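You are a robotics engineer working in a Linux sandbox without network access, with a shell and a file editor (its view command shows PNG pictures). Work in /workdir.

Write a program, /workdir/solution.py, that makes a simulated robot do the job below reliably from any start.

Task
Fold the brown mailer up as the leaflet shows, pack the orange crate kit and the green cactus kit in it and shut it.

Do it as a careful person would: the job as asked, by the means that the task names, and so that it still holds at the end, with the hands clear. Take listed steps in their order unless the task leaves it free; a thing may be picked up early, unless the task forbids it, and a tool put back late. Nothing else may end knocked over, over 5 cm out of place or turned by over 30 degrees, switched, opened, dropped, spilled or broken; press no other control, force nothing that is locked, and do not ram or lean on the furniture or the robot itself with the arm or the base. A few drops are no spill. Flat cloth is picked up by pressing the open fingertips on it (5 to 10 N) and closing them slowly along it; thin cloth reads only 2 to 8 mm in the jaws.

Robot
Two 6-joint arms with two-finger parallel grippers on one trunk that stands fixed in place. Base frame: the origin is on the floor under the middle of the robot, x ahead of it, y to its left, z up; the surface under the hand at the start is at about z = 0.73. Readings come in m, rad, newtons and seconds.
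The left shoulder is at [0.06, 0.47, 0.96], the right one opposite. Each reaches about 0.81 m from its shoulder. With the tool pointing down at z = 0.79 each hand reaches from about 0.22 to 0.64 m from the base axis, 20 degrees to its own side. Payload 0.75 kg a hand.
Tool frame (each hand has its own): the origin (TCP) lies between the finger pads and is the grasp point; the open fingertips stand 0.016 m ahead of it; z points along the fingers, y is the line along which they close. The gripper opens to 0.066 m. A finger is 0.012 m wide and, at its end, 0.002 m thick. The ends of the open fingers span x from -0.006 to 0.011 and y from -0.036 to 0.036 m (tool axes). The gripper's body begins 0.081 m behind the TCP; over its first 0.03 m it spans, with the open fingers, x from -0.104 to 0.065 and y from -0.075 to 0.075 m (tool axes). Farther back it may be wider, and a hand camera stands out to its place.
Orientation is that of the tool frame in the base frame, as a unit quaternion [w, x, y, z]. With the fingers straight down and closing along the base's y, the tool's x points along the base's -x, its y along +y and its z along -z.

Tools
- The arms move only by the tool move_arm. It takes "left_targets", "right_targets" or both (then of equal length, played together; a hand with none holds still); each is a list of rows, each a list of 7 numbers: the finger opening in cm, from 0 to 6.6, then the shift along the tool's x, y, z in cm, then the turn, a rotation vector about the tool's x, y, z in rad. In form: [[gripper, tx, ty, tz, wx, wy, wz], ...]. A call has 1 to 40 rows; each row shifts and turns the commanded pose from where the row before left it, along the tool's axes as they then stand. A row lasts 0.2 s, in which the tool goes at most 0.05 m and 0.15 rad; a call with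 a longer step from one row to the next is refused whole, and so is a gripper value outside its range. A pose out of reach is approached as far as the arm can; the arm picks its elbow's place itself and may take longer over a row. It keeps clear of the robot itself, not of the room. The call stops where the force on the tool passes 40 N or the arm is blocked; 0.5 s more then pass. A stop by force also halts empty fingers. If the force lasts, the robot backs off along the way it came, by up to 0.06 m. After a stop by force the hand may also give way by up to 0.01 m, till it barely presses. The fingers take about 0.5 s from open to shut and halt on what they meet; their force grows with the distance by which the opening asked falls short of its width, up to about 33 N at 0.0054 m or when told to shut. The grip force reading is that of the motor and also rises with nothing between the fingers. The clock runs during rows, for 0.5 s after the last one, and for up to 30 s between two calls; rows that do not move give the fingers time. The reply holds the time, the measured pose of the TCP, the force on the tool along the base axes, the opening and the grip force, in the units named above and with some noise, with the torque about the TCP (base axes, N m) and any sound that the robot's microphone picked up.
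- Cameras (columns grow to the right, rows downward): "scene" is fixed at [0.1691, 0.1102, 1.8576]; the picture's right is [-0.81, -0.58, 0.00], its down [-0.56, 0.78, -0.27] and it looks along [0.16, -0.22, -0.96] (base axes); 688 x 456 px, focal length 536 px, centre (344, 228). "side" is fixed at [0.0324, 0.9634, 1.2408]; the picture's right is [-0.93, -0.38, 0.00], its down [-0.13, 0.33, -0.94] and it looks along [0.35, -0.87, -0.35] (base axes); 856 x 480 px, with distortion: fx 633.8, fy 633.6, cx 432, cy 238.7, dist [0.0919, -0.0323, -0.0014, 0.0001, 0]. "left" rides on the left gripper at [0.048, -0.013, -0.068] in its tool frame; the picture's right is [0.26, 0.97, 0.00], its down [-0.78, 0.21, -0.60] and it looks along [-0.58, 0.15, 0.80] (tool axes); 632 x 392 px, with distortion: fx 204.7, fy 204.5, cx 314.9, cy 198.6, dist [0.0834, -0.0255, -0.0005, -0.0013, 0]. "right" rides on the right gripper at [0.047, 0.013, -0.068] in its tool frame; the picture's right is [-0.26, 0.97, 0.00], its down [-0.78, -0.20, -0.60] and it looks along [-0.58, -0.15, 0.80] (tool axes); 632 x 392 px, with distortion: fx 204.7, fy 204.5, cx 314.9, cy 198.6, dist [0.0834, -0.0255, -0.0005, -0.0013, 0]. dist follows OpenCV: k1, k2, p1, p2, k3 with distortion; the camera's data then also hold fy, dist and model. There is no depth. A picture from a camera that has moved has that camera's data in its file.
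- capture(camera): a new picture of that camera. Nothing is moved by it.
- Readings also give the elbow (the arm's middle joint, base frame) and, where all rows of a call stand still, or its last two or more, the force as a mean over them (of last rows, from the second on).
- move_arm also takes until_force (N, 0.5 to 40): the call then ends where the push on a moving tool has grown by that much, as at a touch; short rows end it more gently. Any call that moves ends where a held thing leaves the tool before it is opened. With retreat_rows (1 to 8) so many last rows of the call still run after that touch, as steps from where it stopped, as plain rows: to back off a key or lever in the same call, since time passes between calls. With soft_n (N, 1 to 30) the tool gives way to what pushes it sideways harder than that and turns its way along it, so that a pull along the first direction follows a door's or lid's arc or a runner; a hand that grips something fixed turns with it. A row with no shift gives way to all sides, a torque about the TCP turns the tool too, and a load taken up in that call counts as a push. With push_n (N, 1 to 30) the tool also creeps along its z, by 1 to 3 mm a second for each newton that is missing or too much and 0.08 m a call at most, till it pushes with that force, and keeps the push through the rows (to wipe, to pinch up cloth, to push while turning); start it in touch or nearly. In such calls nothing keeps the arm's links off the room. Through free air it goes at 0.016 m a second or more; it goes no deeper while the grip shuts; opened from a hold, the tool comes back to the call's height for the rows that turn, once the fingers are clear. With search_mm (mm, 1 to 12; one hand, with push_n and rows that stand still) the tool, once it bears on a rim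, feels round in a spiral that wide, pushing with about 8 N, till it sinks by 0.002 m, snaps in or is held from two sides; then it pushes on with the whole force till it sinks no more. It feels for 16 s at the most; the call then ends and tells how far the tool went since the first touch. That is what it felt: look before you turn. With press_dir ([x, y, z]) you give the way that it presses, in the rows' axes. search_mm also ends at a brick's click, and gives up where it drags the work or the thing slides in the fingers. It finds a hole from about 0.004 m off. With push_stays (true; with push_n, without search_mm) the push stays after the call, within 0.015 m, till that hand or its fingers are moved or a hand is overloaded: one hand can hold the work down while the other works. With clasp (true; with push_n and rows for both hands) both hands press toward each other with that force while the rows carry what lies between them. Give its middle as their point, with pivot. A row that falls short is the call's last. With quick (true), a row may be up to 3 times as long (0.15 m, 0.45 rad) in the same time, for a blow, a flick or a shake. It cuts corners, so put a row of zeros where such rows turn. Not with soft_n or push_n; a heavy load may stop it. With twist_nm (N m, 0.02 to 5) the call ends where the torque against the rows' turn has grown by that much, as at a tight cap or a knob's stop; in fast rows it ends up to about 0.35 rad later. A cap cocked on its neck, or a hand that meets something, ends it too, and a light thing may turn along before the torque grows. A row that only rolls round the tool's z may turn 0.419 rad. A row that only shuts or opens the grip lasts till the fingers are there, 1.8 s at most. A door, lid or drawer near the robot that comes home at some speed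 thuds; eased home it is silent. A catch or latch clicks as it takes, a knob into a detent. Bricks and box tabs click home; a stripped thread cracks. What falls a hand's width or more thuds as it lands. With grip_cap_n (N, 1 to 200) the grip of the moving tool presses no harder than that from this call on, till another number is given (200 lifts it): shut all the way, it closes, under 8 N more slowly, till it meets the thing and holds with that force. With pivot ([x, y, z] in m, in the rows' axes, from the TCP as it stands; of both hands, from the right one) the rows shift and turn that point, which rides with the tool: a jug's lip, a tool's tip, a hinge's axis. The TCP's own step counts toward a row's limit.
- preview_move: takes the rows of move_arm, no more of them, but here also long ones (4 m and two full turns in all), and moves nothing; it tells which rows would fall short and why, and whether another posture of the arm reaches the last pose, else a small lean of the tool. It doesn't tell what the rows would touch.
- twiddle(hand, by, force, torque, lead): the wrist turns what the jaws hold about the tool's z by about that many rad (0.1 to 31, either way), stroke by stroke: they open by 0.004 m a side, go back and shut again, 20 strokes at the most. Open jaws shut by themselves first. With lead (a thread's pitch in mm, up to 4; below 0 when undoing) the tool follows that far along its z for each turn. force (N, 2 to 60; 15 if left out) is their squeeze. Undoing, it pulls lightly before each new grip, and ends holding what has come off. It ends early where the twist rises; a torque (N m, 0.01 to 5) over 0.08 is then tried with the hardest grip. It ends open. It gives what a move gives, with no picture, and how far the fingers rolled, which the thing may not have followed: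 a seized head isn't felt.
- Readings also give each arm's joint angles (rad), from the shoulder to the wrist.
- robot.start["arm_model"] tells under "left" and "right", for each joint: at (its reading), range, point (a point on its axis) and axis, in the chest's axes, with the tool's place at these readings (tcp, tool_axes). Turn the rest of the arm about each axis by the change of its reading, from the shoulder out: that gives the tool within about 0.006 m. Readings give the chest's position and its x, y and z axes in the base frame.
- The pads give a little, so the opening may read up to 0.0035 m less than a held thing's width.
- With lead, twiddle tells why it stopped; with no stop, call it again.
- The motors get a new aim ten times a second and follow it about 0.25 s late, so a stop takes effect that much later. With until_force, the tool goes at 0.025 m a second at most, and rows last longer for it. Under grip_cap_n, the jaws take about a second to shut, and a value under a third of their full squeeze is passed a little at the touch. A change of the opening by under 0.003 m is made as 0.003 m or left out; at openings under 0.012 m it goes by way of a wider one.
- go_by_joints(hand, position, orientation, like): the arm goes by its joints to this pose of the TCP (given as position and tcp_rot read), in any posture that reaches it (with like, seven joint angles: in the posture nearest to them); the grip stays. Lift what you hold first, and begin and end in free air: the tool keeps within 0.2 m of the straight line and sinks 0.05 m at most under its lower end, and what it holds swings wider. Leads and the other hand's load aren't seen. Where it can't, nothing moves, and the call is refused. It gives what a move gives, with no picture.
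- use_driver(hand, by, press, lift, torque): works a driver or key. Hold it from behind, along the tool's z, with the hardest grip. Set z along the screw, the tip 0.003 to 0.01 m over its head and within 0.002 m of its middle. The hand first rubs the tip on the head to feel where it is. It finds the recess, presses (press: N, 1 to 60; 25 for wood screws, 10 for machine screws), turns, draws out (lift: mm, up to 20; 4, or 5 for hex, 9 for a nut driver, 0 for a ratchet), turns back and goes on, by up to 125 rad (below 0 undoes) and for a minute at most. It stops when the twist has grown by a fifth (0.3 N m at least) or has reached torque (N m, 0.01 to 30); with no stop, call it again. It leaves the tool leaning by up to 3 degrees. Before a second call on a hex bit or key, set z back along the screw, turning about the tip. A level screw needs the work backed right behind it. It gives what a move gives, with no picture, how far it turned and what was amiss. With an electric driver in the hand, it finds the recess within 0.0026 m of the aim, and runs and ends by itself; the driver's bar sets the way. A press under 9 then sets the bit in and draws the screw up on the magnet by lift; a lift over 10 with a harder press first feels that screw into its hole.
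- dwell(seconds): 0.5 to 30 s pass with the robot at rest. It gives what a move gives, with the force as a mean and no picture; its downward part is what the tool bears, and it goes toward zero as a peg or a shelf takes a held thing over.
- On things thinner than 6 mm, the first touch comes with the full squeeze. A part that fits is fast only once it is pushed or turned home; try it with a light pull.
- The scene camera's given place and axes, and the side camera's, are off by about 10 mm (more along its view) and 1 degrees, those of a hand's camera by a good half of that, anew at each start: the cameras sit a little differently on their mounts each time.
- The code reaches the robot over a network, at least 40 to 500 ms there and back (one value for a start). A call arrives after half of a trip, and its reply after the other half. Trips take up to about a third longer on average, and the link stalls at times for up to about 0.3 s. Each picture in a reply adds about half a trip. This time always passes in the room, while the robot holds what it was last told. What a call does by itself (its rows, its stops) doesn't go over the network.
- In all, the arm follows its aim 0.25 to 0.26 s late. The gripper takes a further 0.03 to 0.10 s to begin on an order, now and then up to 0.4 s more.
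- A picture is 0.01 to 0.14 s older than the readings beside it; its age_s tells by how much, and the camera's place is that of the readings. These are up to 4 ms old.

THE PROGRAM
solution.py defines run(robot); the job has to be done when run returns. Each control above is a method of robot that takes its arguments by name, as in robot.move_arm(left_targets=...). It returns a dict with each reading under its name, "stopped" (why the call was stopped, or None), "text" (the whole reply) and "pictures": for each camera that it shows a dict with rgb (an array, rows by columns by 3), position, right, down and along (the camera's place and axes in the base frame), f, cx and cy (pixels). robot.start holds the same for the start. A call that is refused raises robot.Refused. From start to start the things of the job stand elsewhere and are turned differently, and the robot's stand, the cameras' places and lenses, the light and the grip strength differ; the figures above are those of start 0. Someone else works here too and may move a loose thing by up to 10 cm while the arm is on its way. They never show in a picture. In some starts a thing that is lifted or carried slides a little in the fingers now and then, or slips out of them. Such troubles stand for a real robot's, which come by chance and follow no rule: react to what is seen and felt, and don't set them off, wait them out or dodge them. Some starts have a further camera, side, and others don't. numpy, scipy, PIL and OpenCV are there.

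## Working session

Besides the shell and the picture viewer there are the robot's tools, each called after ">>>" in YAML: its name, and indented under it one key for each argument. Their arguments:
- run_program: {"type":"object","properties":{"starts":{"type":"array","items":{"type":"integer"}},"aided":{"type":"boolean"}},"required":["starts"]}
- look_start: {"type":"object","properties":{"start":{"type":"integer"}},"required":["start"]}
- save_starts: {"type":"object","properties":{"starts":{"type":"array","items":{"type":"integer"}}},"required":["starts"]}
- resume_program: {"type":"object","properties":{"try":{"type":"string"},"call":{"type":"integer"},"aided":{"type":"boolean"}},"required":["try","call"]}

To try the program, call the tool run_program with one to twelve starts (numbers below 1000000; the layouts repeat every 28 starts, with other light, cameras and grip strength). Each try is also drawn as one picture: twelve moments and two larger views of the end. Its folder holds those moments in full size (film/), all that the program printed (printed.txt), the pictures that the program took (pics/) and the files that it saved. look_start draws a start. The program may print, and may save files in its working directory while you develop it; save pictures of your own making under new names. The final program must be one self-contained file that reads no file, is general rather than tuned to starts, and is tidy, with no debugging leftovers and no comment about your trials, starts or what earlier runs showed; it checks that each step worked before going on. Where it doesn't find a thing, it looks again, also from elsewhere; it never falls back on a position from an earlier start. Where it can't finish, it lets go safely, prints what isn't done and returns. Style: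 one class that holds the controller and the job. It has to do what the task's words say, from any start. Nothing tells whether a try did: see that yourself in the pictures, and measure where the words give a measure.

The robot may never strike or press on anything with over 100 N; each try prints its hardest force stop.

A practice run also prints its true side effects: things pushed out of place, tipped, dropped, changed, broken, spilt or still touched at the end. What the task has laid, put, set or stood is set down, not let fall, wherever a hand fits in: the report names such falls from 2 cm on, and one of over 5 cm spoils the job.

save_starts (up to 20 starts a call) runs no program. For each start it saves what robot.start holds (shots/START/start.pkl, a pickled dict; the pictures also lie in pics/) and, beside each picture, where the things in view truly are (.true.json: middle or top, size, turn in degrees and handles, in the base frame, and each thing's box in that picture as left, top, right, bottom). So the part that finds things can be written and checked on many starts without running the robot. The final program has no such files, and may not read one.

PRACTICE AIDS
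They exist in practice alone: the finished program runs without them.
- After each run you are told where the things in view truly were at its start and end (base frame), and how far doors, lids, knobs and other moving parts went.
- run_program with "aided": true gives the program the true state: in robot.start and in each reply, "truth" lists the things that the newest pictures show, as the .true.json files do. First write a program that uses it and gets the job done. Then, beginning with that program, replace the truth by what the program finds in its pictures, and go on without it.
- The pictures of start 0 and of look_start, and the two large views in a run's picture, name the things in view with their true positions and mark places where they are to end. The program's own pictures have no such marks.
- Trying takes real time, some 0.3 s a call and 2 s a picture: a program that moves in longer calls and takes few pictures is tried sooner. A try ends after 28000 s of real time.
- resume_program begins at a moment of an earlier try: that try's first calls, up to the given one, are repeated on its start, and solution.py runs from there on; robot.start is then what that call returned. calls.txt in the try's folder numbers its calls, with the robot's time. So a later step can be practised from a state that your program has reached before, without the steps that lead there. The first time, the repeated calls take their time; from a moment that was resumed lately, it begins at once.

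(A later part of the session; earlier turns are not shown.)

```bash
cd /workdir && sed -n 1720,2035p solution.py; sed -n 2160,2230p solution.py
```

```text
        self.lift("right", by=20)
        self.move(right=self.beside("right", self.goal["right"][0], 45, -20, 60))
        self.stand_by(*HANDS)
        self.look("front")
        return self.fold["front"] >= 80

    def hold_floor(self, hand, x, y, slope, place, within):
        """Stands two fingertips on the floor between the walls, and keeps the box in its place."""
        self.fly(gap=0.026, **{hand: [self.spot(hand, (150, 0, 130), 180, 60, 90),
                                      self.spot(hand, (x + 25, y, 120), 172, slope, 180)]})
        self.hold(hand, (x, y), 172, slope, 180, gap=0.026, force=20)
        self.square(OTHER[hand])
        self.drag(hand, place, within)

    def leave_floor(self, hand):
        self.lift(hand, by=100)
        self.fly(**{hand: self.spot(hand, (150, 0, 130), 180, 60, 90)})

    def fold_ears(self, hand):
        """Folds one end's ears in, and lays the wing flat again that served as a handle."""
        wing, ears = own(hand, "wing"), [own(hand, wall + " ear") for wall in ("back", "front")]
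        self.hold_floor(OTHER[hand], 20, -10, 70, EARS_AT[hand], 0.012)
        if self.fold[wing] > 14:
            self.fly(**{hand: self.spot(hand, (190, 20, 190), 180, 60, 20)})
            self.crease(hand, "wing", (112, 186), 232, 1, -32, -2, 86 - self.fold["back"])
            self.stand_by(hand)
        self.fly(gap=0, **{hand: self.spot(hand, (190, 30, 85), 180, 31, 25)})
        for wall, ear in zip(("back", "front"), ears):
            if self.fold[ear] < 55:
                self.fold_ear(hand, wall)
        self.leave_floor(OTHER[hand])
        self.stand_by(*HANDS)
        self.look(wing, *ears, "back", "front")
        return self.fold[wing] < 14 and min(self.fold[ear] for ear in ears) > 55

    def fold_ear(self, hand, wall):
        ear, sign = wall + " ear", 1 if wall == "back" else -1

        def at(angle, *by):
            lean = np.interp(angle, [0, 40], [self.fold[wall], 83])
            point = self.on(hand, ear, (128, sign * 79, -3), {ear: angle, wall: lean})
            point[2] = 22
            frame = self.spot(hand, point, 180 + sign * np.interp(angle, [0, 90, 170], [8, -5, -24]), 35, 25)
            return self.beside(hand, frame, *by) if by else frame

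        start = self.angle(hand, ear) - 22
        self.fly(gap=0, **{hand: at(start, *ray(start + 12) * [32, -32 * sign], 30)})
        self.look(wall)
        self.move(speed=0.15, **{hand: at(start)})
        for part in np.array_split(np.linspace(start + 15, 174, 14), 4):
            self.move(speed=0.07, **{hand: [at(a) for a in part]})
            expect(self.lag(hand) < 0.02 and self.lag(OTHER[hand]) < 0.015, f"the {ear} is stuck")
        self.move(speed=0.06, **{hand: [at(a) for a in np.linspace(174, 70, 5)[1:]]})
        self.move(**{hand: at(70, 70, 0, 35)})
        self.fold[own(hand, ear)] = 87
        self.fold[wall] -= 6

    # --- The side walls ---------------------------------------------------------------------------

    def raise_side(self, hand):
        """Pries a side flap up and swings it against the ears; it springs back to where the jaws can get under it."""
        def under(outer, top, inner, along):
            x, z = ([88, 1.5] + 63 * ray(outer) + 7 * ray(outer + top)
                    + along * ray(outer + top + inner) + 3.5 * ray(outer + top + inner - 90))
            return self.spot(hand, (x, -16, max(z, 3)), 180, 45, 90)

        def edge():
            return self.on(hand, "inner", (220, 0, 0), {})[2]

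        outer, top, inner = flap = [own(hand, name) for name in SIDE_FLAP]
        for _ in range(3):
            if edge() < 9:
                self.fold.update({outer: 0, top: 0})
                self.pry(hand, self.swinger(hand, "inner", -14, 90), 62, 56, 11)
                self.flat -= set(flap)
                self.fold[inner] = 23
                self.fly(gap=OPEN, **{hand: self.spot(hand, (250, -16, 65), 180, 55, 90)})
                self.look(outer, inner)
        expect(edge() >= 9, "the side flap's edge did not come up")
        self.touched.update(flap)
        first = under(0, 0, np.clip(edge() - 7, 6, 13), 54)
        self.fly(gap=0, **{hand: [self.spot(hand, (250, -16, 55), 180, 55, 90), self.beside(hand, first, 28, 0, 0)]})
        self.move(speed=0.07, **{hand: [first, under(2, 3, 20, 50), under(8, 6, 26, 42), under(20, 8, 30, 38),
                                        under(40, 8, 30, 38), under(60, 8, 30, 38), under(84, 8, 34, 38)]})
        self.move(speed=0.12, **{hand: [under(60, 5, 20, 38), under(40, 0, 15, 38), under(30, 0, 10, 42)]})
        self.fold.update({outer: 32, top: 6, inner: 22})
        self.fly(gap=0.057, **{hand: [self.beside(hand, under(30, 0, 10, 42), 45, 0, -10),
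                                      self.spot(hand, (255, -16, 90), 180, 50, 90)]})
        self.look(outer, inner)
        expect(self.side_raised(hand), "the side flap did not come up")

    def side_raised(self, hand):
        return self.angle(hand, "outer") >= 18 and self.angle(hand, "top") + self.angle(hand, "inner") >= 4

    def on_strip(self, hand, outer, slope, back=0, gap=0, push=0):
        """A key frame with the inner wall between the fingers and their tips at the outer wall's top crease."""
        x, z = [88, 1.5] + 63 * ray(outer) + (back - 1) * ray(slope)
        frame = self.spot(hand, (x, -18, z), 180, slope, 90) @ pose(rotation=turn(1, min(11 - 0.3 * slope, 0)))
        return frame, gap / 1000, self.toward(hand, -push * np.insert(ray(outer), 1, 0))

    def curl_side(self, hand):
        """Clamps the inner wall and the narrow top strip as one, and bends the crease that they hang on."""
        def at(*key, **more):
            return self.on_strip(hand, *key, **more)

        start = self.angle(hand, "outer")
        slope = np.clip(start + max(self.angle(hand, "top") + self.angle(hand, "inner") - 22, 8), 42, 75)
        self.move(speed=0.1, **{hand: [at(start, slope + 10, 85, 60), at(start, slope + 8, 40, 56),
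                                       at(start, slope + 2, 0, 40), at(start, slope, 0, 14)]})
        expect(self.pinch(hand), "the jaws missed the side flap")
        self.move(spin=0.5, rest=2, **{hand: [at(start - 3, slope + 15, push=2), at(24, 76, push=3),
                                              at(14, 88, push=3), at(8, 96, push=2)]})
        self.move(speed=0.1, **{hand: [at(22, 86), at(38, 84), at(29, 80)]})
        self.fold.update({own(hand, "outer"): 30, own(hand, "top"): 44, own(hand, "inner"): 8})

    def let_side_go(self, hand):
        self.grip(hand, 0.04)
        self.fold[own(hand, "outer")] = 30
        self.move(speed=0.15, **{hand: self.on_strip(hand, 36, 80, 75, 50)})
        self.fly(gap=0.057, **{hand: [self.spot(hand, (225, -16, 115), 180, 60, 90),
                                      self.spot(hand, (215, -16, 70), 180, 47, 90)]})
        self.look(own(hand, "outer"), own(hand, "inner"))
        expect(self.angle(hand, "top") + self.angle(hand, "inner") > 35, "the side flap did not curl")

    def hold_upright(self, hand, wall, force):
        """Pinches a wall's folded ear from above, draws the wall upright by it and presses the ear on the floor.

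        Without a force it eases the wall back instead, to where friction keeps it.
        """
        ear, sign = wall + " ear", 1 if wall == "back" else -1

        def at(angle, height=0):
            point = self.on(hand, ear, (123, sign * (89 - 2.5 * sign), 1.5), {wall: angle, ear: 90})
            frame = self.spot(hand, point + [0, -0.18 * height, height], 180, 87, -90)
            return frame @ pose(rotation=turn(1, angle - 70 if wall == "back" else 82 - angle))

        self.fly(gap=0.056, **{hand: at(self.fold[wall], 45)})
        self.look(wall)
        start = self.fold[wall]
        self.move(speed=0.12, **{hand: [self.beside(hand, at(start), 3, 0, 0), (at(start), 0.012)]})
        expect(self.pinch(hand), f"the jaws missed the {ear}")
        keys = zip(np.linspace(start, 94, 4), max(force, 4) * np.array([0.5, 0.7, 0.9, 1]))
        self.move(speed=0.04, spin=0.3, rest=1, **{hand: [(at(angle), 0, [0, 0, -down]) for angle, down in keys]})
        self.fold[wall] = 91
        if not force:
            self.move(speed=0.02, spin=0.15, rest=1, **{hand: at(90)})
            self.fold[wall] = 87

    def ease_ear(self, hand):
        """Lets the back wall give a little: with its ear on the floor it leans into the inner wall's way."""
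        stop = pose(self.tip(hand)[:3, 3], self.goal[hand][0][:3, :3])
        for rise in range(14):
            self.move(**{hand: (raised(stop, rise), 0, self.toward(hand, [-1, 0, -5]))})
            if (self.tip(hand) - stop)[2, 3] > 0.0026:
                break
        self.fold["back"] = 88

    def leave_ear(self, hand):
        frame = self.goal[hand][0]
        self.move(**{hand: frame})
        self.grip(hand, 0.038)
        self.move(speed=0.1, **{hand: frame @ pose(mm(0, 0, -60))})

    def stand_walls(self, hand):
        """The hand leaves the floor, draws the front wall upright and then keeps the back wall so."""
        self.lift(hand, by=100)
        self.fly(gap=0.04, **{hand: [self.spot(hand, (70, -40, 140), 180, 85, 150),
                                     self.spot(hand, (90, -40, 140), 180, 90, 0)]})
        self.look("front")
        for _ in range(3):
            if self.fold["front"] < 86:
                self.hold_upright(hand, "front", 0)
                self.leave_ear(hand)
            self.hold_upright(hand, "back", 13)
            self.look("back", "front")
            if self.fold["back"] > 86 and self.fold["front"] > 83:
                return
            self.leave_ear(hand)
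        raise RuntimeError("the walls do not stand upright")

    def across_side(self, hand, pad, slope, gap, force=(0, 0)):
        """A key frame with the jaws across a side wall; the outer fingertip and the force are given as (x, z)."""
        x, z = pad + gap / 2 * ray(slope + 90)
        frame = self.spot(hand, (x, np.interp(slope, [57, 85], [-16, -9]), z), 180, slope, 90)
        frame = frame @ pose(rotation=turn(1, np.interp(slope, [50, 80], [-5, -21])))
        return frame, gap / 1000, self.toward(hand, [force[0], 0, force[1]])

    def behind_side(self, hand, outer, slope, below, push):
        """A key frame with the outer fingertip behind the outer wall, so far below its top."""
        pad = [88, 1.5] + 63 * ray(outer) + 1.5 * ray(outer - 90) - below * ray(max(slope, outer))
        return self.across_side(hand, pad, slope, 57, push * ray(outer + 90))

    def astride_side(self, hand, height, slope, gap, down=2.0, inward=0.0):
        return self.across_side(hand, np.array([89.5, height]), slope, gap, (-inward, -down))

    def close_side(self, hand):
        """Comes in low: the upper fingertip tips the inner wall over the ears, and the outer wall follows."""
        entry = [self.across_side(hand, np.array(pad), 44, 57) for pad in ((220, 16), (160, 16))]
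        self.fly(gap=0.057, **{hand: entry[0][0]})
        self.move(speed=0.08, **{hand: entry[1:] + [self.behind_side(hand, *key) for key in (
            (26, 44, 8, 1), (40, 44, 10, 1.5), (52, 46, 12, 1.5))]})
        self.fold.update({own(hand, "outer"): 80, own(hand, "top"): 54, own(hand, "inner"): 20,
                          own(hand, "back ear"): 86, own(hand, "front ear"): 86})

    def roll_over(self, hand):
        """The lower fingertip stands the outer wall up, the upper one swings the inner wall down behind the ears."""
        share = 0 if self.latched else 0.7
        keys = [self.behind_side(hand, *key) for key in ((70, 50, 13, 1.5), (82, 54, 14, 2), (91, 57, 16, 2.5))]
        self.move(speed=0.08, **self.braced(hand, *keys, share=share))
        if not self.latched:
            self.fold[own(hand, "outer")] = 88
            self.look()
            self.move(speed=0.05, **self.braced(hand, self.behind_side(hand, 91, 57, 16, 2.8), share=share))
        self.fold.update({own(hand, "outer"): 90, own(hand, "top"): 81, own(hand, "inner"): 98,
                          own(hand, "back ear"): 90, own(hand, "front ear"): 90})
        for keys in (((46, 65, 60, 1.5, 2), (34, 73, 55, 2, 1.5), (26, 81, 47, 2, 1), (21, 89, 38, 2, 0)),
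                     ((20, 92, 32, 1, 0), (20, 88, 24, 1, 0), (20, 85, 18, 1, 0), (20, 85, 14, 1, 0))):
            path = [self.astride_side(hand, *key) for key in keys]
            self.move(speed=0.04, spin=0.3, **self.braced(hand, *path, share=share))
            expect(self.lag(hand) < 0.018, "the side wall does not roll")

    def clamp_side(self, hand, height=22, lean=0):
        """Shuts the jaws on a rolled side wall and leaves them, without force, where they have got to."""
        frame = self.astride_side(hand, height, 90 + lean, 10)[0]
        self.move(speed=0.1, **{hand: frame})
        expect(0.005 < self.grip(hand, 0) < 0.014, "the side wall does not close")
        self.move(**{hand: pose(self.tip(hand)[:3, 3], frame[:3, :3])})

    def rock(self, hand):
        """Rocks the clamped jaws inward: that shears the inner wall down; let go, its tabs find their slots."""
        def at(lean, force):
            return pose(point, self.astride_side(hand, 22, 90 + lean, 10)[0][:3, :3]), None, [0, 0, -force]

        point = self.goal[hand][0][:3, 3]
        self.move(spin=0.3, rest=2, **{hand: [(self.goal[hand][0], None, [0, 0, -6]), at(8, 7)]})
        self.move(spin=0.3, **{hand: at(5, 3)})
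        self.grip(hand, 0.022)
        self.move(**{hand: at(0, 0)})

    def carry(self, hand, place):
        """Moves the box by a finished side wall to a place, and turns it square."""
        self.clamp_side(hand)
        held = inv(self.mailer()) @ self.goal[hand][0]
        self.state[PART["mailer"]] = *place, rad(-90)
        self.doubt(0.004, 2)
        self.move(speed=0.06, spin=0.3, **{hand: self.mailer() @ held})
        self.grip(hand, 0.03)

    def tamp(self, hand):
        """Presses on a rolled wall from above, harder and harder, until its tabs drop in."""
        rim = self.spot(hand, (84.5, -7, 67), 180, 86, 90) @ pose(rotation=turn(1, -21))
        self.grip(hand, 0)
        self.fly(**{hand: raised(rim, 14)})
        for force in (4, 8, 14, 20):
            self.move(speed=0.04, rest=2, **{hand: [rim, (rim, 0, [0, 0, -force])]})
            if "click" in self.heard:
                break
        self.lift(hand, by=30)

    def latch(self, hand):
        """Rocks a rolled wall, gripping it nearer and nearer to its top, until its tabs are heard to click home."""
        for height in (22, 34, 42, 42, 47, 42, 47, 42):
            if "click" not in self.heard:
                self.clamp_side(hand, height, -5)
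                self.rock(hand)
        self.grip(hand, 0.022)
        self.move(speed=0.1, **{hand: (self.astride_side(hand, 85, 90, 10)[0], 0.03)})
        if "click" not in self.heard:
            self.look(*(own(hand, name) for name in SIDE_FLAP))
            if self.angle(hand, "outer") > 80:
                self.tamp(hand)
        if "click" in self.heard:
            self.latched.add(hand)

    def fold_side(self, hand):
        """Stands the outer wall up, rolls the inner wall over the ears and presses its tabs into the floor.

        The front and back walls must stand upright for that; until a finished side keeps them so, the other hand does.
        """
        holder, first, self.heard = OTHER[hand], not self.latched, ""
        self.hold_floor(holder, 15 if first else 24, -17, 68, SIDE_AT[hand], 0.008 if first else 0.02)
        self.fly(gap=OPEN, **{hand: self.spot(hand, (190, -20, 110), 180, 80, 90)})
        if self.side_raised(hand):
            self.fly(gap=0.057, **{hand: self.spot(hand, (255, -16, 90), 180, 50, 90)})
        else:
            self.raise_side(hand)
        curled = self.angle(hand, "top") + self.angle(hand, "inner") > 78
        if not curled:
            self.curl_side(hand)
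        if first:
            self.stand_walls(holder)
        if not curled:
            self.let_side_go(hand)
        self.close_side(hand)
        if first:
            self.ease_ear(holder)
        self.roll_over(hand)
        self.latch(hand)
        if first:
            self.leave_ear(holder)
            self.fly(**{holder: self.spot(holder, (140, -40, 140), 180, 90, 0)})
        else:
            self.leave_floor(holder)
        self.stand_by(holder)
        if hand in self.latched:
            self.fly(gap=0.04, **{hand: self.astride_side(hand, 85, 90, 10)[0]})
            self.look()
            self.carry(hand, SIDE_AT[holder] if first else PACKING_AT)
            self.lift(hand, by=70)
        self.fly(**{hand: self.spot(hand, (150, -25, 130), 180, 80, 80)})
        self.stand_by(hand)
        self.look(*(own(hand, name) for name in SIDE_FLAP), "back", "front")
        return hand in self.latched

    # --- The lid ----------------------------------------------------------------------------------

        return self.lid_down() and (home or self.fold["lid"] > 86)

    # --- The job ----------------------------------------------------------------------------------

    def steps(self):
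        """The job: each step's name, and the method that does and checks it."""
        yield "find the mailer", self.find_mailer
        yield "calibrate the arms", self.calibrate
        yield "move the kits aside", self.park_kits
        yield "lay the blank square", self.place_blank
        yield "calibrate the arms", self.calibrate
        yield "lift the lid", self.lift_lid
        yield "lift the front wall", self.lever_front
        yield "fold the back wall", self.fold_back
        yield "fold the front wall", self.fold_front
        for hand in ("right", "left"):
            yield f"fold the {hand} ears", self.fold_ears, hand
        for hand in ("left", "right"):
            yield f"fold the {hand} side wall", self.fold_side, hand
        for name in KITS:
            yield f"pack the {name} kit", self.pack, name
        yield "fold the left wing", self.fold_wing, "left"
        yield "bend the tuck flap", self.bend_tuck, "right"
        yield "fold the right wing", self.fold_wing, "right"
        yield "shut the lid", self.shut_lid, "right"

    def recover(self):
        """Takes the hands clear, as far as that can be done. Returns whether it could."""
        for _ in range(3):
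            try:
                self.withdraw()
                return True
            except RuntimeError as error:
                print(f"The hands did not come clear: {error}.")
        return False

    def attempt(self, what, step, *arguments):
        """Tries a step until its check passes; after a mishap the hands let go and it is seen how things stand."""
        lost = False
        for _ in range(6):
            try:
                if lost:
                    self.doubt(0.008, 4)
                    self.look(*self.touched)
                self.touched, lost, trouble = set(), False, "its check failed"
                if step(*arguments):
                    return
            except RuntimeError as error:
                trouble, lost = str(error), True
            print(f"A try to {what} did not work: {trouble}.")
            expect(not lost or self.recover(), f"could not {what}: {trouble}")
        raise RuntimeError(f"could not {what}: {trouble}")

    def run(self):
        """Does the whole job or, failing that, lets go and tells what is left."""
        steps = list(self.steps())
        try:
            while steps:
                self.attempt(*steps[0])
                steps.pop(0)
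        except (RuntimeError, ValueError, self.robot.Refused) as error:
            self.recover()
            print(f"Stopped, {error}. Not done:", "; ".join(step[0] for step in steps))


def run(robot):
    Packer(robot).run()
```

```bash
cd /workdir && ls runs | tail -5; ls runs/*115* | head -30; cat runs/*115*/*288*/printed.txt 2>/dev/null | head -60
```

```text
115_start300
115_start301
115_start302
115_start304
115_start305
runs/115_start281:
calls.txt
film
film.png
pics
printed.txt
solution.py

runs/115_start283:
calls.txt
film
film.png
pics
printed.txt
solution.py

runs/115_start288:
calls.txt
film
film.png
pics
printed.txt
solution.py

runs/115_start289:
calls.txt
film
film.png
pics
printed.txt
```

```bash
cd /workdir && cat runs/115_start288/printed.txt; wc -l runs/115_start288/calls.txt; ls runs/115_start288/pics | wc -l; cat dev/calls.py; cat dev/run.py | head -150; cat dev/solution_dev.py
```

```text
A try to lift the front wall did not work: its check failed.
A try to fold the left side wall did not work: the side wall does not roll.
A try to fold the left side wall did not work: the side wall does not roll.
A try to fold the left side wall did not work: stopped in row 2 (right hand): the force on the tool passed its limit at 40 N (the readings are from after the stop); the commanded pose is now the measured one.
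A try to fold the left side wall did not work: stopped in row 2 (right hand): the force on the tool passed its limit at 40 N (the readings are from after the stop); the commanded pose is now the measured one.
A try to fold the left side wall did not work: the jaws missed the back ear.
A try to fold the left side wall did not work: the jaws missed the back ear.
Stopped, could not fold the left side wall: the jaws missed the back ear. Not done: fold the left side wall; fold the right side wall; pack the orange kit; pack the green kit; fold the left wing; bend the tuck flap; fold the right wing; shut the lid
644 runs/115_start288/calls.txt
484
"""calls.py run start c0 c1 : per call, the true mailer pose and both fingertips in its frame"""
import sys,glob,pickle; sys.path.insert(0,'/workdir/dev')
from run import *
run,start,c0,c1=sys.argv[1:5]
d=glob.glob(f'/workdir/runs/{int(run):03d}_start{start}')[0]
log,pics=pickle.load(open(d+'/log.pkl','rb'))
s=Aided.__new__(Aided); s.__dict__.update(pickle.load(open(sorted(glob.glob(d+'/ck_*'))[-1],'rb'))); s.truth=dict(s.truth)
I=lambda v:','.join(f'{x:.0f}' for x in v)
for r in log:
    seen={t['name'].replace('brown mailer ',''):t for t in r.get('truth',[])}; s.truth.update(seen)
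    if int(c0)<=r['ncall']<=int(c1):
        s.note(r); s.state=r['state'].copy(); s.state[-3:]=s.true_place()+s.gauge; B=inv(s.mailer()); o=''
        for h in HANDS:
            if h+'_targets' in r['args'] or r['call']!='move_arm':
                T=B@s.tip(h); o+=f" {h[0]}({I(T[:3,3]*1000)}) goal({I((B@r['goal'][h][0])[:3,3]*1000)}) g{r[h+'_finger_gap']*1000:.0f} F({I(B[:3,:3]@r[h+'_ft_force'])})"
        print(r['ncall'],r['where'].split('>')[-1],I(s.true_place()*[1e3,1e3,57.3]),o,s.angles(seen) if os.environ.get('A') else '',(r['stopped'] or '')[:20])
"""development harness: logging, checkpoints, and stand-ins for sight that use the truth"""
import pickle,os,glob,time,traceback
from core import *
import core
cv2.setNumThreads(1)
np.set_printoptions(precision=1,suppress=True,linewidth=170)
LONG={'front':'front wall','back':'back wall','lid':'lid','tuck':'tuck flap'}
for h in HANDS: LONG.update({f'{h} outer':f'{h} outer wall',f'{h} top':f'{h} wall top',f'{h} inner':f'{h} inner wall',f'{h} wing':f'{h} lid wing',f'{h} front ear':f'{h} front ear',f'{h} back ear':f'{h} back ear'})
SHORT={n:(''.join(w[0] for w in n.split()) if ' ' in n else {'front':'F','back':'B','lid':'L','tuck':'T'}[n]) for n in LONG}
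KITNAME={'orange':'orange crate kit','green':'green cactus kit'}
class Spy:
    def __init__(s,robot,dev): s._r=robot; s._d=dev; s.start=robot.start; s.Refused=robot.Refused
    def __getattr__(s,n):
        f=getattr(s._r,n)
        def g(**k):
            r=f(**k); s._d.spy(n,k,r); return r
        return g
class Logged(Packer):
    SKIP=('robot','out','log','pics','readings','truth','seen','fresh','t0')
    def __init__(s,robot):
        s.out=open('log.txt','w'); s.truth={}; s.seen={}; s.fresh={}; s.log=[]; s.pics=[]; s.ncall=0; s.nlook=0; s.step=0; s.names=None; s.t0=time.time()
        s.spy('start',{},robot.start); Packer.__init__(s,Spy(robot,s))
    def p(s,*a): print(*a,file=s.out,flush=True)
    def spy(s,n,k,r):
        if n!='start': s.ncall+=1
        if 'truth' in r:
            s.seen={t['name'].replace('brown mailer ',''):t for t in r['truth']}; s.truth.update(s.seen); s.fresh.update(s.seen)
        if r.get('stopped'): s.p('   STOPPED',s.where(),r['stopped'][:90])
        for l in r.get('text','').split('\n'):
            if n!='start' and any(w in l for w in('sound','heard','short','click','thud')): s.p('   TEXT',s.where(),l[:330])
        if n=='capture':
            c=k['camera']; p=r['pictures'][c]; name=f'p{len(s.pics):03d}_{c}.png'; cv2.imwrite(name,p['rgb'][:,:,::-1])
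            s.pics.append({a:b for a,b in p.items() if a!='rgb'}|dict(file=name,camera=c,look=s.nlook,step=s.step,names=s.names,where=s.where(),truth=dict(s.seen),joints={h:s.joints[h].copy() for h in HANDS},state=s.state.copy(),spread=s.spread.copy(),fold=dict(s.fold),latched=set(s.latched),flat=set(s.flat),last_seen=dict(s.last_seen),unsure=s.unsure,gauge=getattr(s,'gauge',np.zeros(3)),tcp={h:s.read_tcp(h) for h in HANDS},gaps={h:s.readings[h+'_finger_gap'] for h in HANDS},shoulder=s.shoulder,ncall=s.ncall))
        else: s.log.append({a:b for a,b in r.items() if a not in('pictures','arm_model')}|dict(call=n,args=k,ncall=s.ncall,where=s.where(),aim=dict(getattr(s,'aim',{})),goal=dict(getattr(s,'goal',{})),state=getattr(s,'state',np.zeros(1)).copy()))
    def where(s):
        st=[f for f in traceback.extract_stack() if f.filename.endswith('core.py') and f.name not in('move','play','attempt','capture','fly','look','view','<listcomp>')]
        return '>'.join(f'{f.name}' for f in st[-2:])+(f':{st[-1].lineno}' if st else '')
    def save(s): pickle.dump((s.log,s.pics),open('log.pkl','wb'))
    def angles(s,T): return ' '.join(f"{SHORT[n]}={T[l]['now']:.0f}" for n,l in LONG.items() if l in T and abs(T[l]['now'])>2.5)
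    def q(s,tag='',T=None):
        m=s.truth.get('brown mailer')
        s.p(f"{s.ncall} {s.readings['clock']:.0f}s",tag,'|',*(['%.0f,%.0f,%.0f'%(m['centre'][0]*1000,m['centre'][1]*1000,m['yaw'])+(f" tilt{m['tilt']}" if m['tilt'] else ''),s.angles(T or s.seen)] if m else ['%.0f,%.0f,%.0f'%tuple(s.state[-3:]*[1e3,1e3,57.3]),' '.join(f'{SHORT[n]}={s.fold[n]:.0f}' for n in LONG if abs(s.fold[n])>2.5)]))
    def err(s,h):
        T=s.tip(h);G=s.goal[h][0]; e=s.mailer()[:3,:3].T@(T-G)[:3,3]*1000; return f"{h[0]}e{e[0]:.0f},{e[1]:.0f},{e[2]:.0f} g{s.readings[h+'_finger_gap']*1000:.1f}"
    def tab(s):
        o=''
        for h in HANDS:
            a=[s.truth.get(LONG[f'{h} {n}'],{}).get('now',0) for n in('outer','top','inner')]
            if sum(a)>235 and h not in s.latched:
                p=np.array([88,1.5])+63*ray(a[0])+7*ray(a[0]+a[1])+64.5*ray(sum(a)); o+=f' [o{a[0]:.1f} t{a[1]:.1f} tab {p[0]:.1f},{p[1]:.1f}]'
        return o+(' CLICK' if 'click' in s.heard else '')
    def probe(s,tag): s.mark(); s.q(f"  {tag} {s.err('left')} {s.err('right')}"+s.tab())
    def mark(s):
        pickle.dump({k:v for k,v in s.__dict__.items() if k not in s.SKIP}|{'truth':s.truth},open(f'ck_{s.step:02d}_{s.readings["clock"]:.1f}.pkl','wb'))
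    def resume(s):
        c=s.readings['clock']
        if c>0:
            n=os.getcwd().split('start')[-1].split('_')[0]
            f=min(sorted(glob.glob(f'/workdir/runs/*_start{n}/ck_*_*.pkl'))[::-1],key=lambda f:abs(float(f[:-4].split('_')[-1])-c))
            t=s.truth; s.__dict__.update(pickle.load(open(f,'rb'))); s.truth.update(t); s.note(s.readings); s.p('resumed',f,c)
    def main(s,until=99,skip=()):
        try:
            s.resume()
            for i,(what,*step) in enumerate(s.steps()):
                if i<s.step or i in skip: continue
                if i>until: break
                s.step=i; s.note(s.robot.dwell(seconds=.5)); s.mark(); s.p(f'== {i} {what} (call {s.ncall}, {s.readings["clock"]:.0f}s, real {time.time()-s.t0:.0f}s cpu {time.process_time():.0f}s)')
                s.attempt(what,*step); s.save()
            s.step=i; s.note(s.robot.dwell(seconds=.5)); s.mark(); s.p(f'== END (call {s.ncall}, {s.readings["clock"]:.0f}s, real {time.time()-s.t0:.0f}s cpu {time.process_time():.0f}s)')
        except RuntimeError as e: s.p('GAVE UP',e)
        except Exception: s.p(traceback.format_exc()[-900:])
        finally: s.save()
    def true_place(s):
        m=s.truth['brown mailer']; return np.array([*m['centre'][:2],rad(m['yaw'])])
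    def true_kit(s,name):
        t=s.truth[KITNAME[name]]; return pose([*t['centre'][:2],t['foot_top_z'][0]],turn(2,t['yaw']-90))
class Aided(Logged):
    """real sight; the truth is only logged"""
    gauge=np.zeros(3)
    def note_down(s,t): s.out.write('   '+t if len(t)<7 else '   '+t+'\n')
    def regauge(s): s.gauge=s.state[-3:]-s.true_place()
    def calibrate(s):
        ok=Packer.calibrate(s)
        if s.truth: s.regauge(); s.p('   gauge',s.gauge*[1000,1000,57.3])
        return ok
    def look(s,*names):
        s.nlook+=1; s.names=names; s.fresh={}; before=s.state[-3:].copy()
        try: return Packer.look(s,*names)
        finally:
            s.names=None; e=s.state[-3:]-(s.true_place()+s.gauge if s.truth else before); e=np.r_[e[:2]*1000,np.degrees(wrap(e[2]))]
            bad=' '.join(f'{SHORT[n]}~{s.fold[n]:.0f}' for n,l in LONG.items() if (abs(s.fold[n]-s.fresh[l]['now'])>(2.5 if n in('front','back') else 7) if l in s.fresh else n in names))
            s.q(f'look{s.nlook} {s.where()} q{s.likeness:.2f}'+(f' E{e[0]:.0f},{e[1]:.0f},{e[2]:.0f}' if max(abs(e)*[1,1,2])>2.5 else '')+' '+bad,s.fresh)
    def kitlog(s,f,name,*a):
        s.nlook+=1; s.names=(name,); K=f(s,name,*a); s.names=None; t=s.truth.get(KITNAME[name])
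        s.p('   '+f.__name__,name,(K[:2,3]*1000).round(),*(['err',(K[:2,3]-t['centre'][:2]-s.gauge[:2])*1000,'tilt',t['tilt']] if t else [])); return K
    def find_kit(s,*a): return s.kitlog(Packer.find_kit,*a)
    def locate_kit(s,*a): return s.kitlog(Packer.locate_kit,*a)
import sys; sys.path.insert(0,'/workdir/dev')
from run import *
def run(robot):
    Aided(robot).main()
```

```bash
cd /workdir && sed -n 918,1080p solution.py
```

```text
        return next((frame for frame in frames if self.at_ease(hand, frame, 0.2)), None)

    # --- Calibrating and looking ------------------------------------------------------------------

    def capture(self, camera):
        """A picture, with what is needed to place its camera."""
        picture = dict(self.robot.capture(camera=camera)["pictures"][camera], camera=camera)
        picture["given"] = given_pose(picture)
        if camera in HANDS:
            picture["joints"] = self.joints[camera]
            picture["given"] = inv(self.read_tcp(camera) @ pose(FINGERTIP)) @ picture["given"]
        return picture

    def camera_pose(self, picture, state=None):
        state = self.state if state is None else state
        camera = picture["camera"]
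        if camera in HANDS:
            return self.tip(camera, picture["joints"], state) @ nudge(state[PART[camera]][12:]) @ picture["given"]
        return picture["given"] @ nudge(state[PART[camera]])

    def mailer(self, state=None):
        x, y, yaw = (self.state if state is None else state)[PART["mailer"]]
        return pose([x, y, TABLE], rot([0, 0, yaw]))

    def derivative(self, function, *parts):
        base = function(self.state)
        jacobian = np.zeros((len(base), len(self.state)))
        for part in parts:
            for i in range(PART[part].start, PART[part].stop):
                jacobian[:, i] = (function(self.state + 1e-5 * np.eye(len(self.state))[i]) - base) / 1e-5
        return jacobian

    def correct(self, jacobian, miss, noise):
        """A Kalman step."""
        gain = self.spread @ jacobian.T @ inv(jacobian @ self.spread @ jacobian.T + noise)
        self.state = self.state + gain @ miss
        self.spread = self.spread - gain @ jacobian @ self.spread
        self.spread = (self.spread + self.spread.T) / 2

    def doubt(self, shift, degrees):
        """The mailer may have moved by about so much."""
        part = PART["mailer"]
        self.spread[part, part] += np.diag([shift, shift, rad(degrees)]) ** 2
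        self.unsure = np.maximum(self.unsure, [shift, rad(degrees)])

    def find_blank(self, picture, anywhere):
        """Searches a picture for the flat blank, all over the table or near where it should be: its x, y and yaw."""
        x, y, yaw = self.state[PART["mailer"]]
        if anywhere:
            yaws, centre, reach = rad(np.arange(-180, 180, 3)), (0.4, -0.05), 0.4
        else:
            yaws, centre, reach = yaw + rad(np.arange(-9, 10, 1.5)), (x, y), 0.07
        return search_blank(picture, self.camera_pose(picture), yaws, centre, reach)[1:]

    def measure_flat(self, picture, guess=None):
        """Learns from a picture of the flat blank. Returns how well it matched."""
        def blank(state):
            return inv(self.camera_pose(picture, state)) @ self.mailer(state)

        def deviation(state):
            change = inv(expected) @ blank(state)
            return np.r_[change[:3, 3], rotvec(change[:3, :3])]

        expected = blank(self.state)
        jacobian = self.derivative(deviation, picture["camera"], "mailer")
        floor = np.diag(mm(0.4, 0.4, 0.4, 1.5, 1.5, 1.5) ** 2)
        spread = jacobian @ self.spread @ jacobian.T + floor
        start = np.zeros(6)
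        if guess is not None:
            start = deviation(np.r_[self.state[:-3], guess])
        rough = np.sqrt(spread[0, 0] + spread[1, 1]) > 0.003
        scales = (6, 6, 4, 4, 3, 3, 2, 2, 1.4, 1, 1) if rough else (3, 2, 2, 1.4, 1, 1)
        move, information, likeness = fit_blank(picture, expected @ nudge(start), spread, scales)
        if likeness > ALIKE:
            noise = inv(information + 1e-3 * inv(spread))
            change = nudge(start) @ nudge(move)
            miss = np.r_[change[:3, 3], rotvec(change[:3, :3])] + noise @ inv(spread) @ move
            self.correct(jacobian, miss, noise + floor)
        return likeness

    def measure_fingers(self, pictures):
        """Learns the camera's mount from where the open fingertips show in its pictures."""
        picture, hand = pictures[0], pictures[0]["camera"]

        def tips(state):
            return inv(nudge(state[PART[hand]][12:]) @ picture["given"])

        def expected(state):
            return pixels(picture, apply(tips(state), TIP_CORNERS)).ravel()

        bright = np.max([p["rgb"][..., 0] for p in pictures], 0).astype(np.float32)
        miss = find_tip_corners(picture, bright, tips(self.state)).ravel() - expected(self.state)
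        jacobian, noise = self.derivative(expected, hand), 0.8 ** 2 * np.eye(8)
        if miss @ inv(jacobian @ self.spread @ jacobian.T + noise) @ miss < 60:
            self.correct(jacobian, miss, noise)

    def robot_parts(self, hand):
        """Clouds of points whose hulls cover an arm: its fingers first."""
        tip, q = self.tip(hand), self.joints[hand]
        finger = np.vstack([block(part, self.readings[hand + "_finger_gap"]) for part in FINGER])
        parts = [apply(tip, part) for part in (finger, finger * [1, -1, 1], *map(block, BLOCKS + [CAMERA_BLOCK]))]
        elbow = apply(self.shoulder[hand], rot([0, 0, q[0]]) @ rot([0, q[1] + UPPER_ARM_BEND, 0]) @ [0, 0, UPPER_ARM])
        ball = 0.04 * np.array([[*np.cos(a) * ray(b), np.sin(a)] for a in (-1, 0, 1) for b in range(0, 360, 45)])
        return parts + [np.vstack([ball + end for end in (elbow, apply(tip, [0, 0, -HAND - FINGERTIP[2]]))])]

    def view(self, camera):
        """A picture, and the part of it that the robot leaves free."""
        view = self.capture(camera)
        back = inv(self.camera_pose(view))
        free = np.zeros(view["rgb"].shape[:2], np.uint8)
        free[4:-4, 4:-4] = 1
        for hand in HANDS:
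            for part in self.robot_parts(hand)[:2 if hand == camera else None]:
                points = apply(back, part)
                at = np.clip(pixels(view, points[points[:, 2] > 0.005]), -5000, 5000).astype(np.int32)
                if len(at) > 2:
                    cv2.fillConvexPoly(free, cv2.convexHull(at), 0)
        return dict(view, back=back, free=cv2.erode(free, np.ones((7, 7) if camera in HANDS else (3, 3))))

    def look(self, *names):
        """Sees where the mailer stands and how its creases are; the named ones may be far from what is expected."""
        self.touched.update(names)
        views = [with_edges(self.view(camera)) for camera in ("scene", *HANDS)]
        expect(self.track(views, names), "the mailer is not to be seen")
        return views

    def track(self, views, names):
        """Fits the mailer to the views: near where it should be or, failing that, farther and farther off.

        It is also tried whether the named creases have stayed as they were last seen.
        """
        def fit(start, fold, slack):
            expected = np.r_[place, rad([fold[name] for name in NAMES[1:]])]
            shape = fit_shape(views, start, expected, slack)
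            if norm((shape - start)[:3] * [1, 1, 0.15]) > 0.005:
                shape = fit_shape(views, shape, expected, slack)
            return likeness_of(views, shape), shape

        fixed = {own(hand, part) for hand in self.latched for part in (*LATCHED, "front", "back")} | self.flat
        slack = np.array([0.7 if name in fixed | {"floor"} else 15 if name in names else 3 for name in NAMES])
        sure = np.maximum.reduce([slack, slack[PARENTS], slack[PARENTS[PARENTS]]]) < 4
        place = self.state[PART["mailer"]]
        hoped = np.r_[place, rad([self.fold[name] for name in NAMES[1:]])]
        best = (0.07, None)
        for shift, swing in (3 * np.array(self.unsure), (0.12, rad(45)), (0.14, np.pi)):
            start = search_place(views[:1] if shift > 0.06 else views, hoped, 0.2 + 0.8 * sure, shift, swing)
            fits = [best, fit(start, self.fold, slack)]
            if names:
                likeness, shape = fit(start, self.last_seen, np.minimum(slack, 3))
                bent = any(abs(self.fold[name] - self.last_seen[name]) > 8 for name in NAMES)
                fits.append((likeness + (-0.015 if bent else 0.008), shape))
            best = max(fits, key=lambda one: one[0])
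            if best[0] > 0.13:
                break
        shape = best[1]
        if shape is not None:
            self.state[PART["mailer"]], self.unsure = shape[:3], UNSURE
            self.fold.update(zip(NAMES[1:], np.clip(np.degrees(shape[3:]), *LIMITS.T)))
            self.fold.update(dict.fromkeys(self.flat, 0.0))
            self.last_seen = dict(self.fold)
        return shape is not None

    # --- What the hands can do with card ----------------------------------------------------------
```

```bash
cd /workdir && sed -n 1,12p runs/115_start288/calls.txt | cut -c1-220; echo ...; grep -n -i "stop\|click" runs/115_start288/calls.txt | cut -c1-200 | head; sed -n 300,420p runs/115_start288/calls.txt | cut -c1-110; ls runs/115_start288/pics | head -20
```

```text
1 3.8 s move_arm
2 4.2 s capture
3 5.8 s capture
4 9.1 s move_arm
5 9.5 s capture
6 10.0 s capture
7 12.8 s move_arm
8 13.3 s capture
9 14.0 s capture
10 17.3 s move_arm
11 17.7 s capture
12 18.3 s capture
...
300 604.0 s capture
301 605.0 s capture
302 605.9 s capture
303 610.5 s move_arm
304 611.8 s move_arm
305 612.2 s capture
306 613.2 s capture
307 614.1 s capture
308 617.7 s move_arm
309 619.4 s move_arm
310 621.1 s move_arm
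311 622.8 s move_arm
312 624.3 s move_arm
313 626.9 s move_arm
314 628.2 s move_arm
315 630.3 s move_arm
316 630.8 s capture
317 631.8 s capture
318 632.6 s capture
319 635.8 s move_arm
320 637.5 s move_arm
321 639.2 s move_arm
322 640.9 s move_arm
323 642.4 s move_arm
324 644.9 s move_arm
325 646.3 s move_arm
326 648.6 s move_arm
327 652.0 s move_arm
328 655.2 s move_arm
329 655.7 s capture
330 656.6 s capture
331 657.4 s capture
332 664.4 s move_arm
333 665.8 s move_arm
334 666.3 s capture
335 667.3 s capture
336 668.1 s capture
337 671.6 s move_arm
338 673.3 s move_arm
339 674.6 s move_arm
340 675.9 s move_arm
341 678.2 s move_arm
342 678.6 s capture
343 679.5 s capture
344 680.4 s capture
345 683.9 s move_arm
346 685.2 s move_arm
347 685.6 s capture
348 686.5 s capture
349 687.5 s capture
350 691.0 s move_arm
351 692.9 s move_arm
352 696.4 s move_arm
353 698.2 s move_arm
354 700.2 s move_arm
355 700.5 s capture
356 701.7 s capture
357 702.5 s capture
358 706.4 s move_arm
359 711.0 s move_arm
360 713.1 s move_arm
361 714.4 s move_arm
362 714.8 s capture
363 715.8 s capture
364 716.6 s capture
365 722.0 s move_arm
366 723.6 s move_arm
367 727.3 s move_arm
368 729.0 s move_arm
369 731.3 s move_arm
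370 737.6 s move_arm
371 738.0 s capture
372 738.9 s capture
373 739.9 s capture
374 746.4 s move_arm
375 746.8 s capture
376 747.7 s capture
377 748.7 s capture
378 752.9 s move_arm
379 754.4 s move_arm
380 757.0 s move_arm
381 758.7 s move_arm
382 759.8 s move_arm
383 761.4 s move_arm
384 763.1 s move_arm
385 764.9 s move_arm
386 765.3 s capture
387 766.2 s capture
388 767.1 s capture
389 771.5 s move_arm
390 773.0 s move_arm
391 776.7 s move_arm
392 777.2 s capture
393 778.1 s capture
394 779.1 s capture
395 783.1 s move_arm
396 784.7 s move_arm
397 787.0 s move_arm
398 787.4 s capture
399 788.3 s capture
400 789.1 s capture
401 792.3 s move_arm
402 795.0 s move_arm
403 796.4 s move_arm
404 797.5 s move_arm
405 798.6 s move_arm
406 799.8 s move_arm
407 800.9 s move_arm
408 802.0 s move_arm
409 803.1 s move_arm
410 804.3 s move_arm
411 805.6 s move_arm
412 806.7 s move_arm
413 807.8 s move_arm
414 808.9 s move_arm
415 810.6 s move_arm
416 811.0 s capture
417 812.1 s capture
418 813.0 s capture
419 815.7 s move_arm
420 819.1 s move_arm
000_left.json
000_left.png
000_right.json
000_right.png
000_scene.json
000_scene.png
000_side.json
000_side.png
002_scene.json
002_scene.png
003_scene.json
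003_scene.png
005_left.json
005_left.png
006_right.json
006_right.png
009_left.json
009_left.png
010_right.json
010_right.png
```

View /workdir/runs/115_start288/film.png

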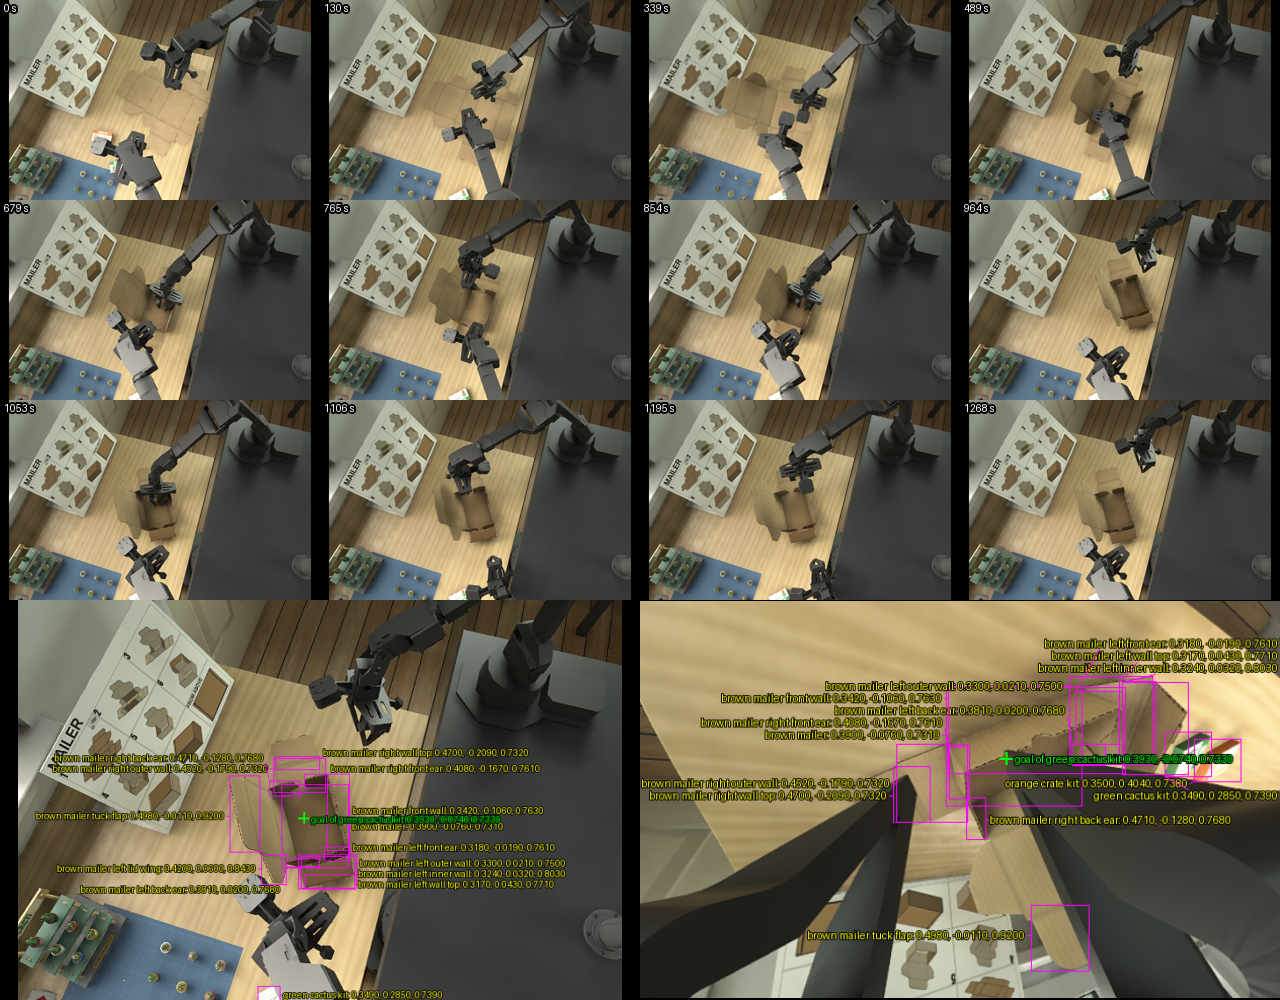

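```bash
cd /workdir && ls -ldt --time-style=+%H:%M runs/* | head -70 | awk '{print $6,$7}' | column -c 200; grep -l "does not roll" runs/1[01]*/log.txt runs/1[01]*/printed.txt 2>/dev/null; nproc
```

```text
runs/112_start220/log.txt
runs/114_start224/log.txt
runs/115_start288/printed.txt
2
```

```bash
cd /workdir && for d in runs/11[0-4]_*; do [ -f $d/log.txt ] && echo "$d: $(grep -c . $d/log.txt) $(cat $d/printed.txt | cut -c1-70 | tr '\n' '|')"; done | cut -c1-260
```

```text
runs/110_start140: 42 
runs/110_start141: 37 
runs/110_start147: 31 
runs/110_start150: 57 
runs/110_start153: 43 
runs/110_start161: 130 
runs/111_start168: 55 
runs/111_start173: 170 
runs/111_start175: 138 
runs/111_start177: 37 
runs/111_start178: 149 
runs/111_start179: 108 
runs/111_start180: 140 
runs/111_start189: 143 
runs/111_start192: 65 
runs/111_start195: 102 
runs/112_start197: 216 
runs/112_start199: 13 
runs/112_start201: 210 
runs/112_start203: 240 
runs/112_start205: 214 
runs/112_start206: 23 
runs/112_start207: 222 
runs/112_start210: 215 
runs/112_start212: 148 
runs/112_start214: 28 
runs/112_start220: 189 
runs/112_start221: 311 
runs/113_start227: 31 
runs/113_start229: 221 
runs/113_start231: 228 
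runs/113_start234: 207 
runs/113_start238: 237 
runs/113_start240: 207 
runs/113_start242: 207 
runs/113_start249: 223 
runs/114_start224: 239 
runs/114_start226: 207 
runs/114_start228: 226 
runs/114_start230: 203 
runs/114_start236: 223 
runs/114_start237: 216 
runs/114_start241: 216 
runs/114_start247: 203 
runs/114_start250: 208 
runs/114_start251: 206 
runs/114_start255: 33 
runs/114_start266: 214 
```

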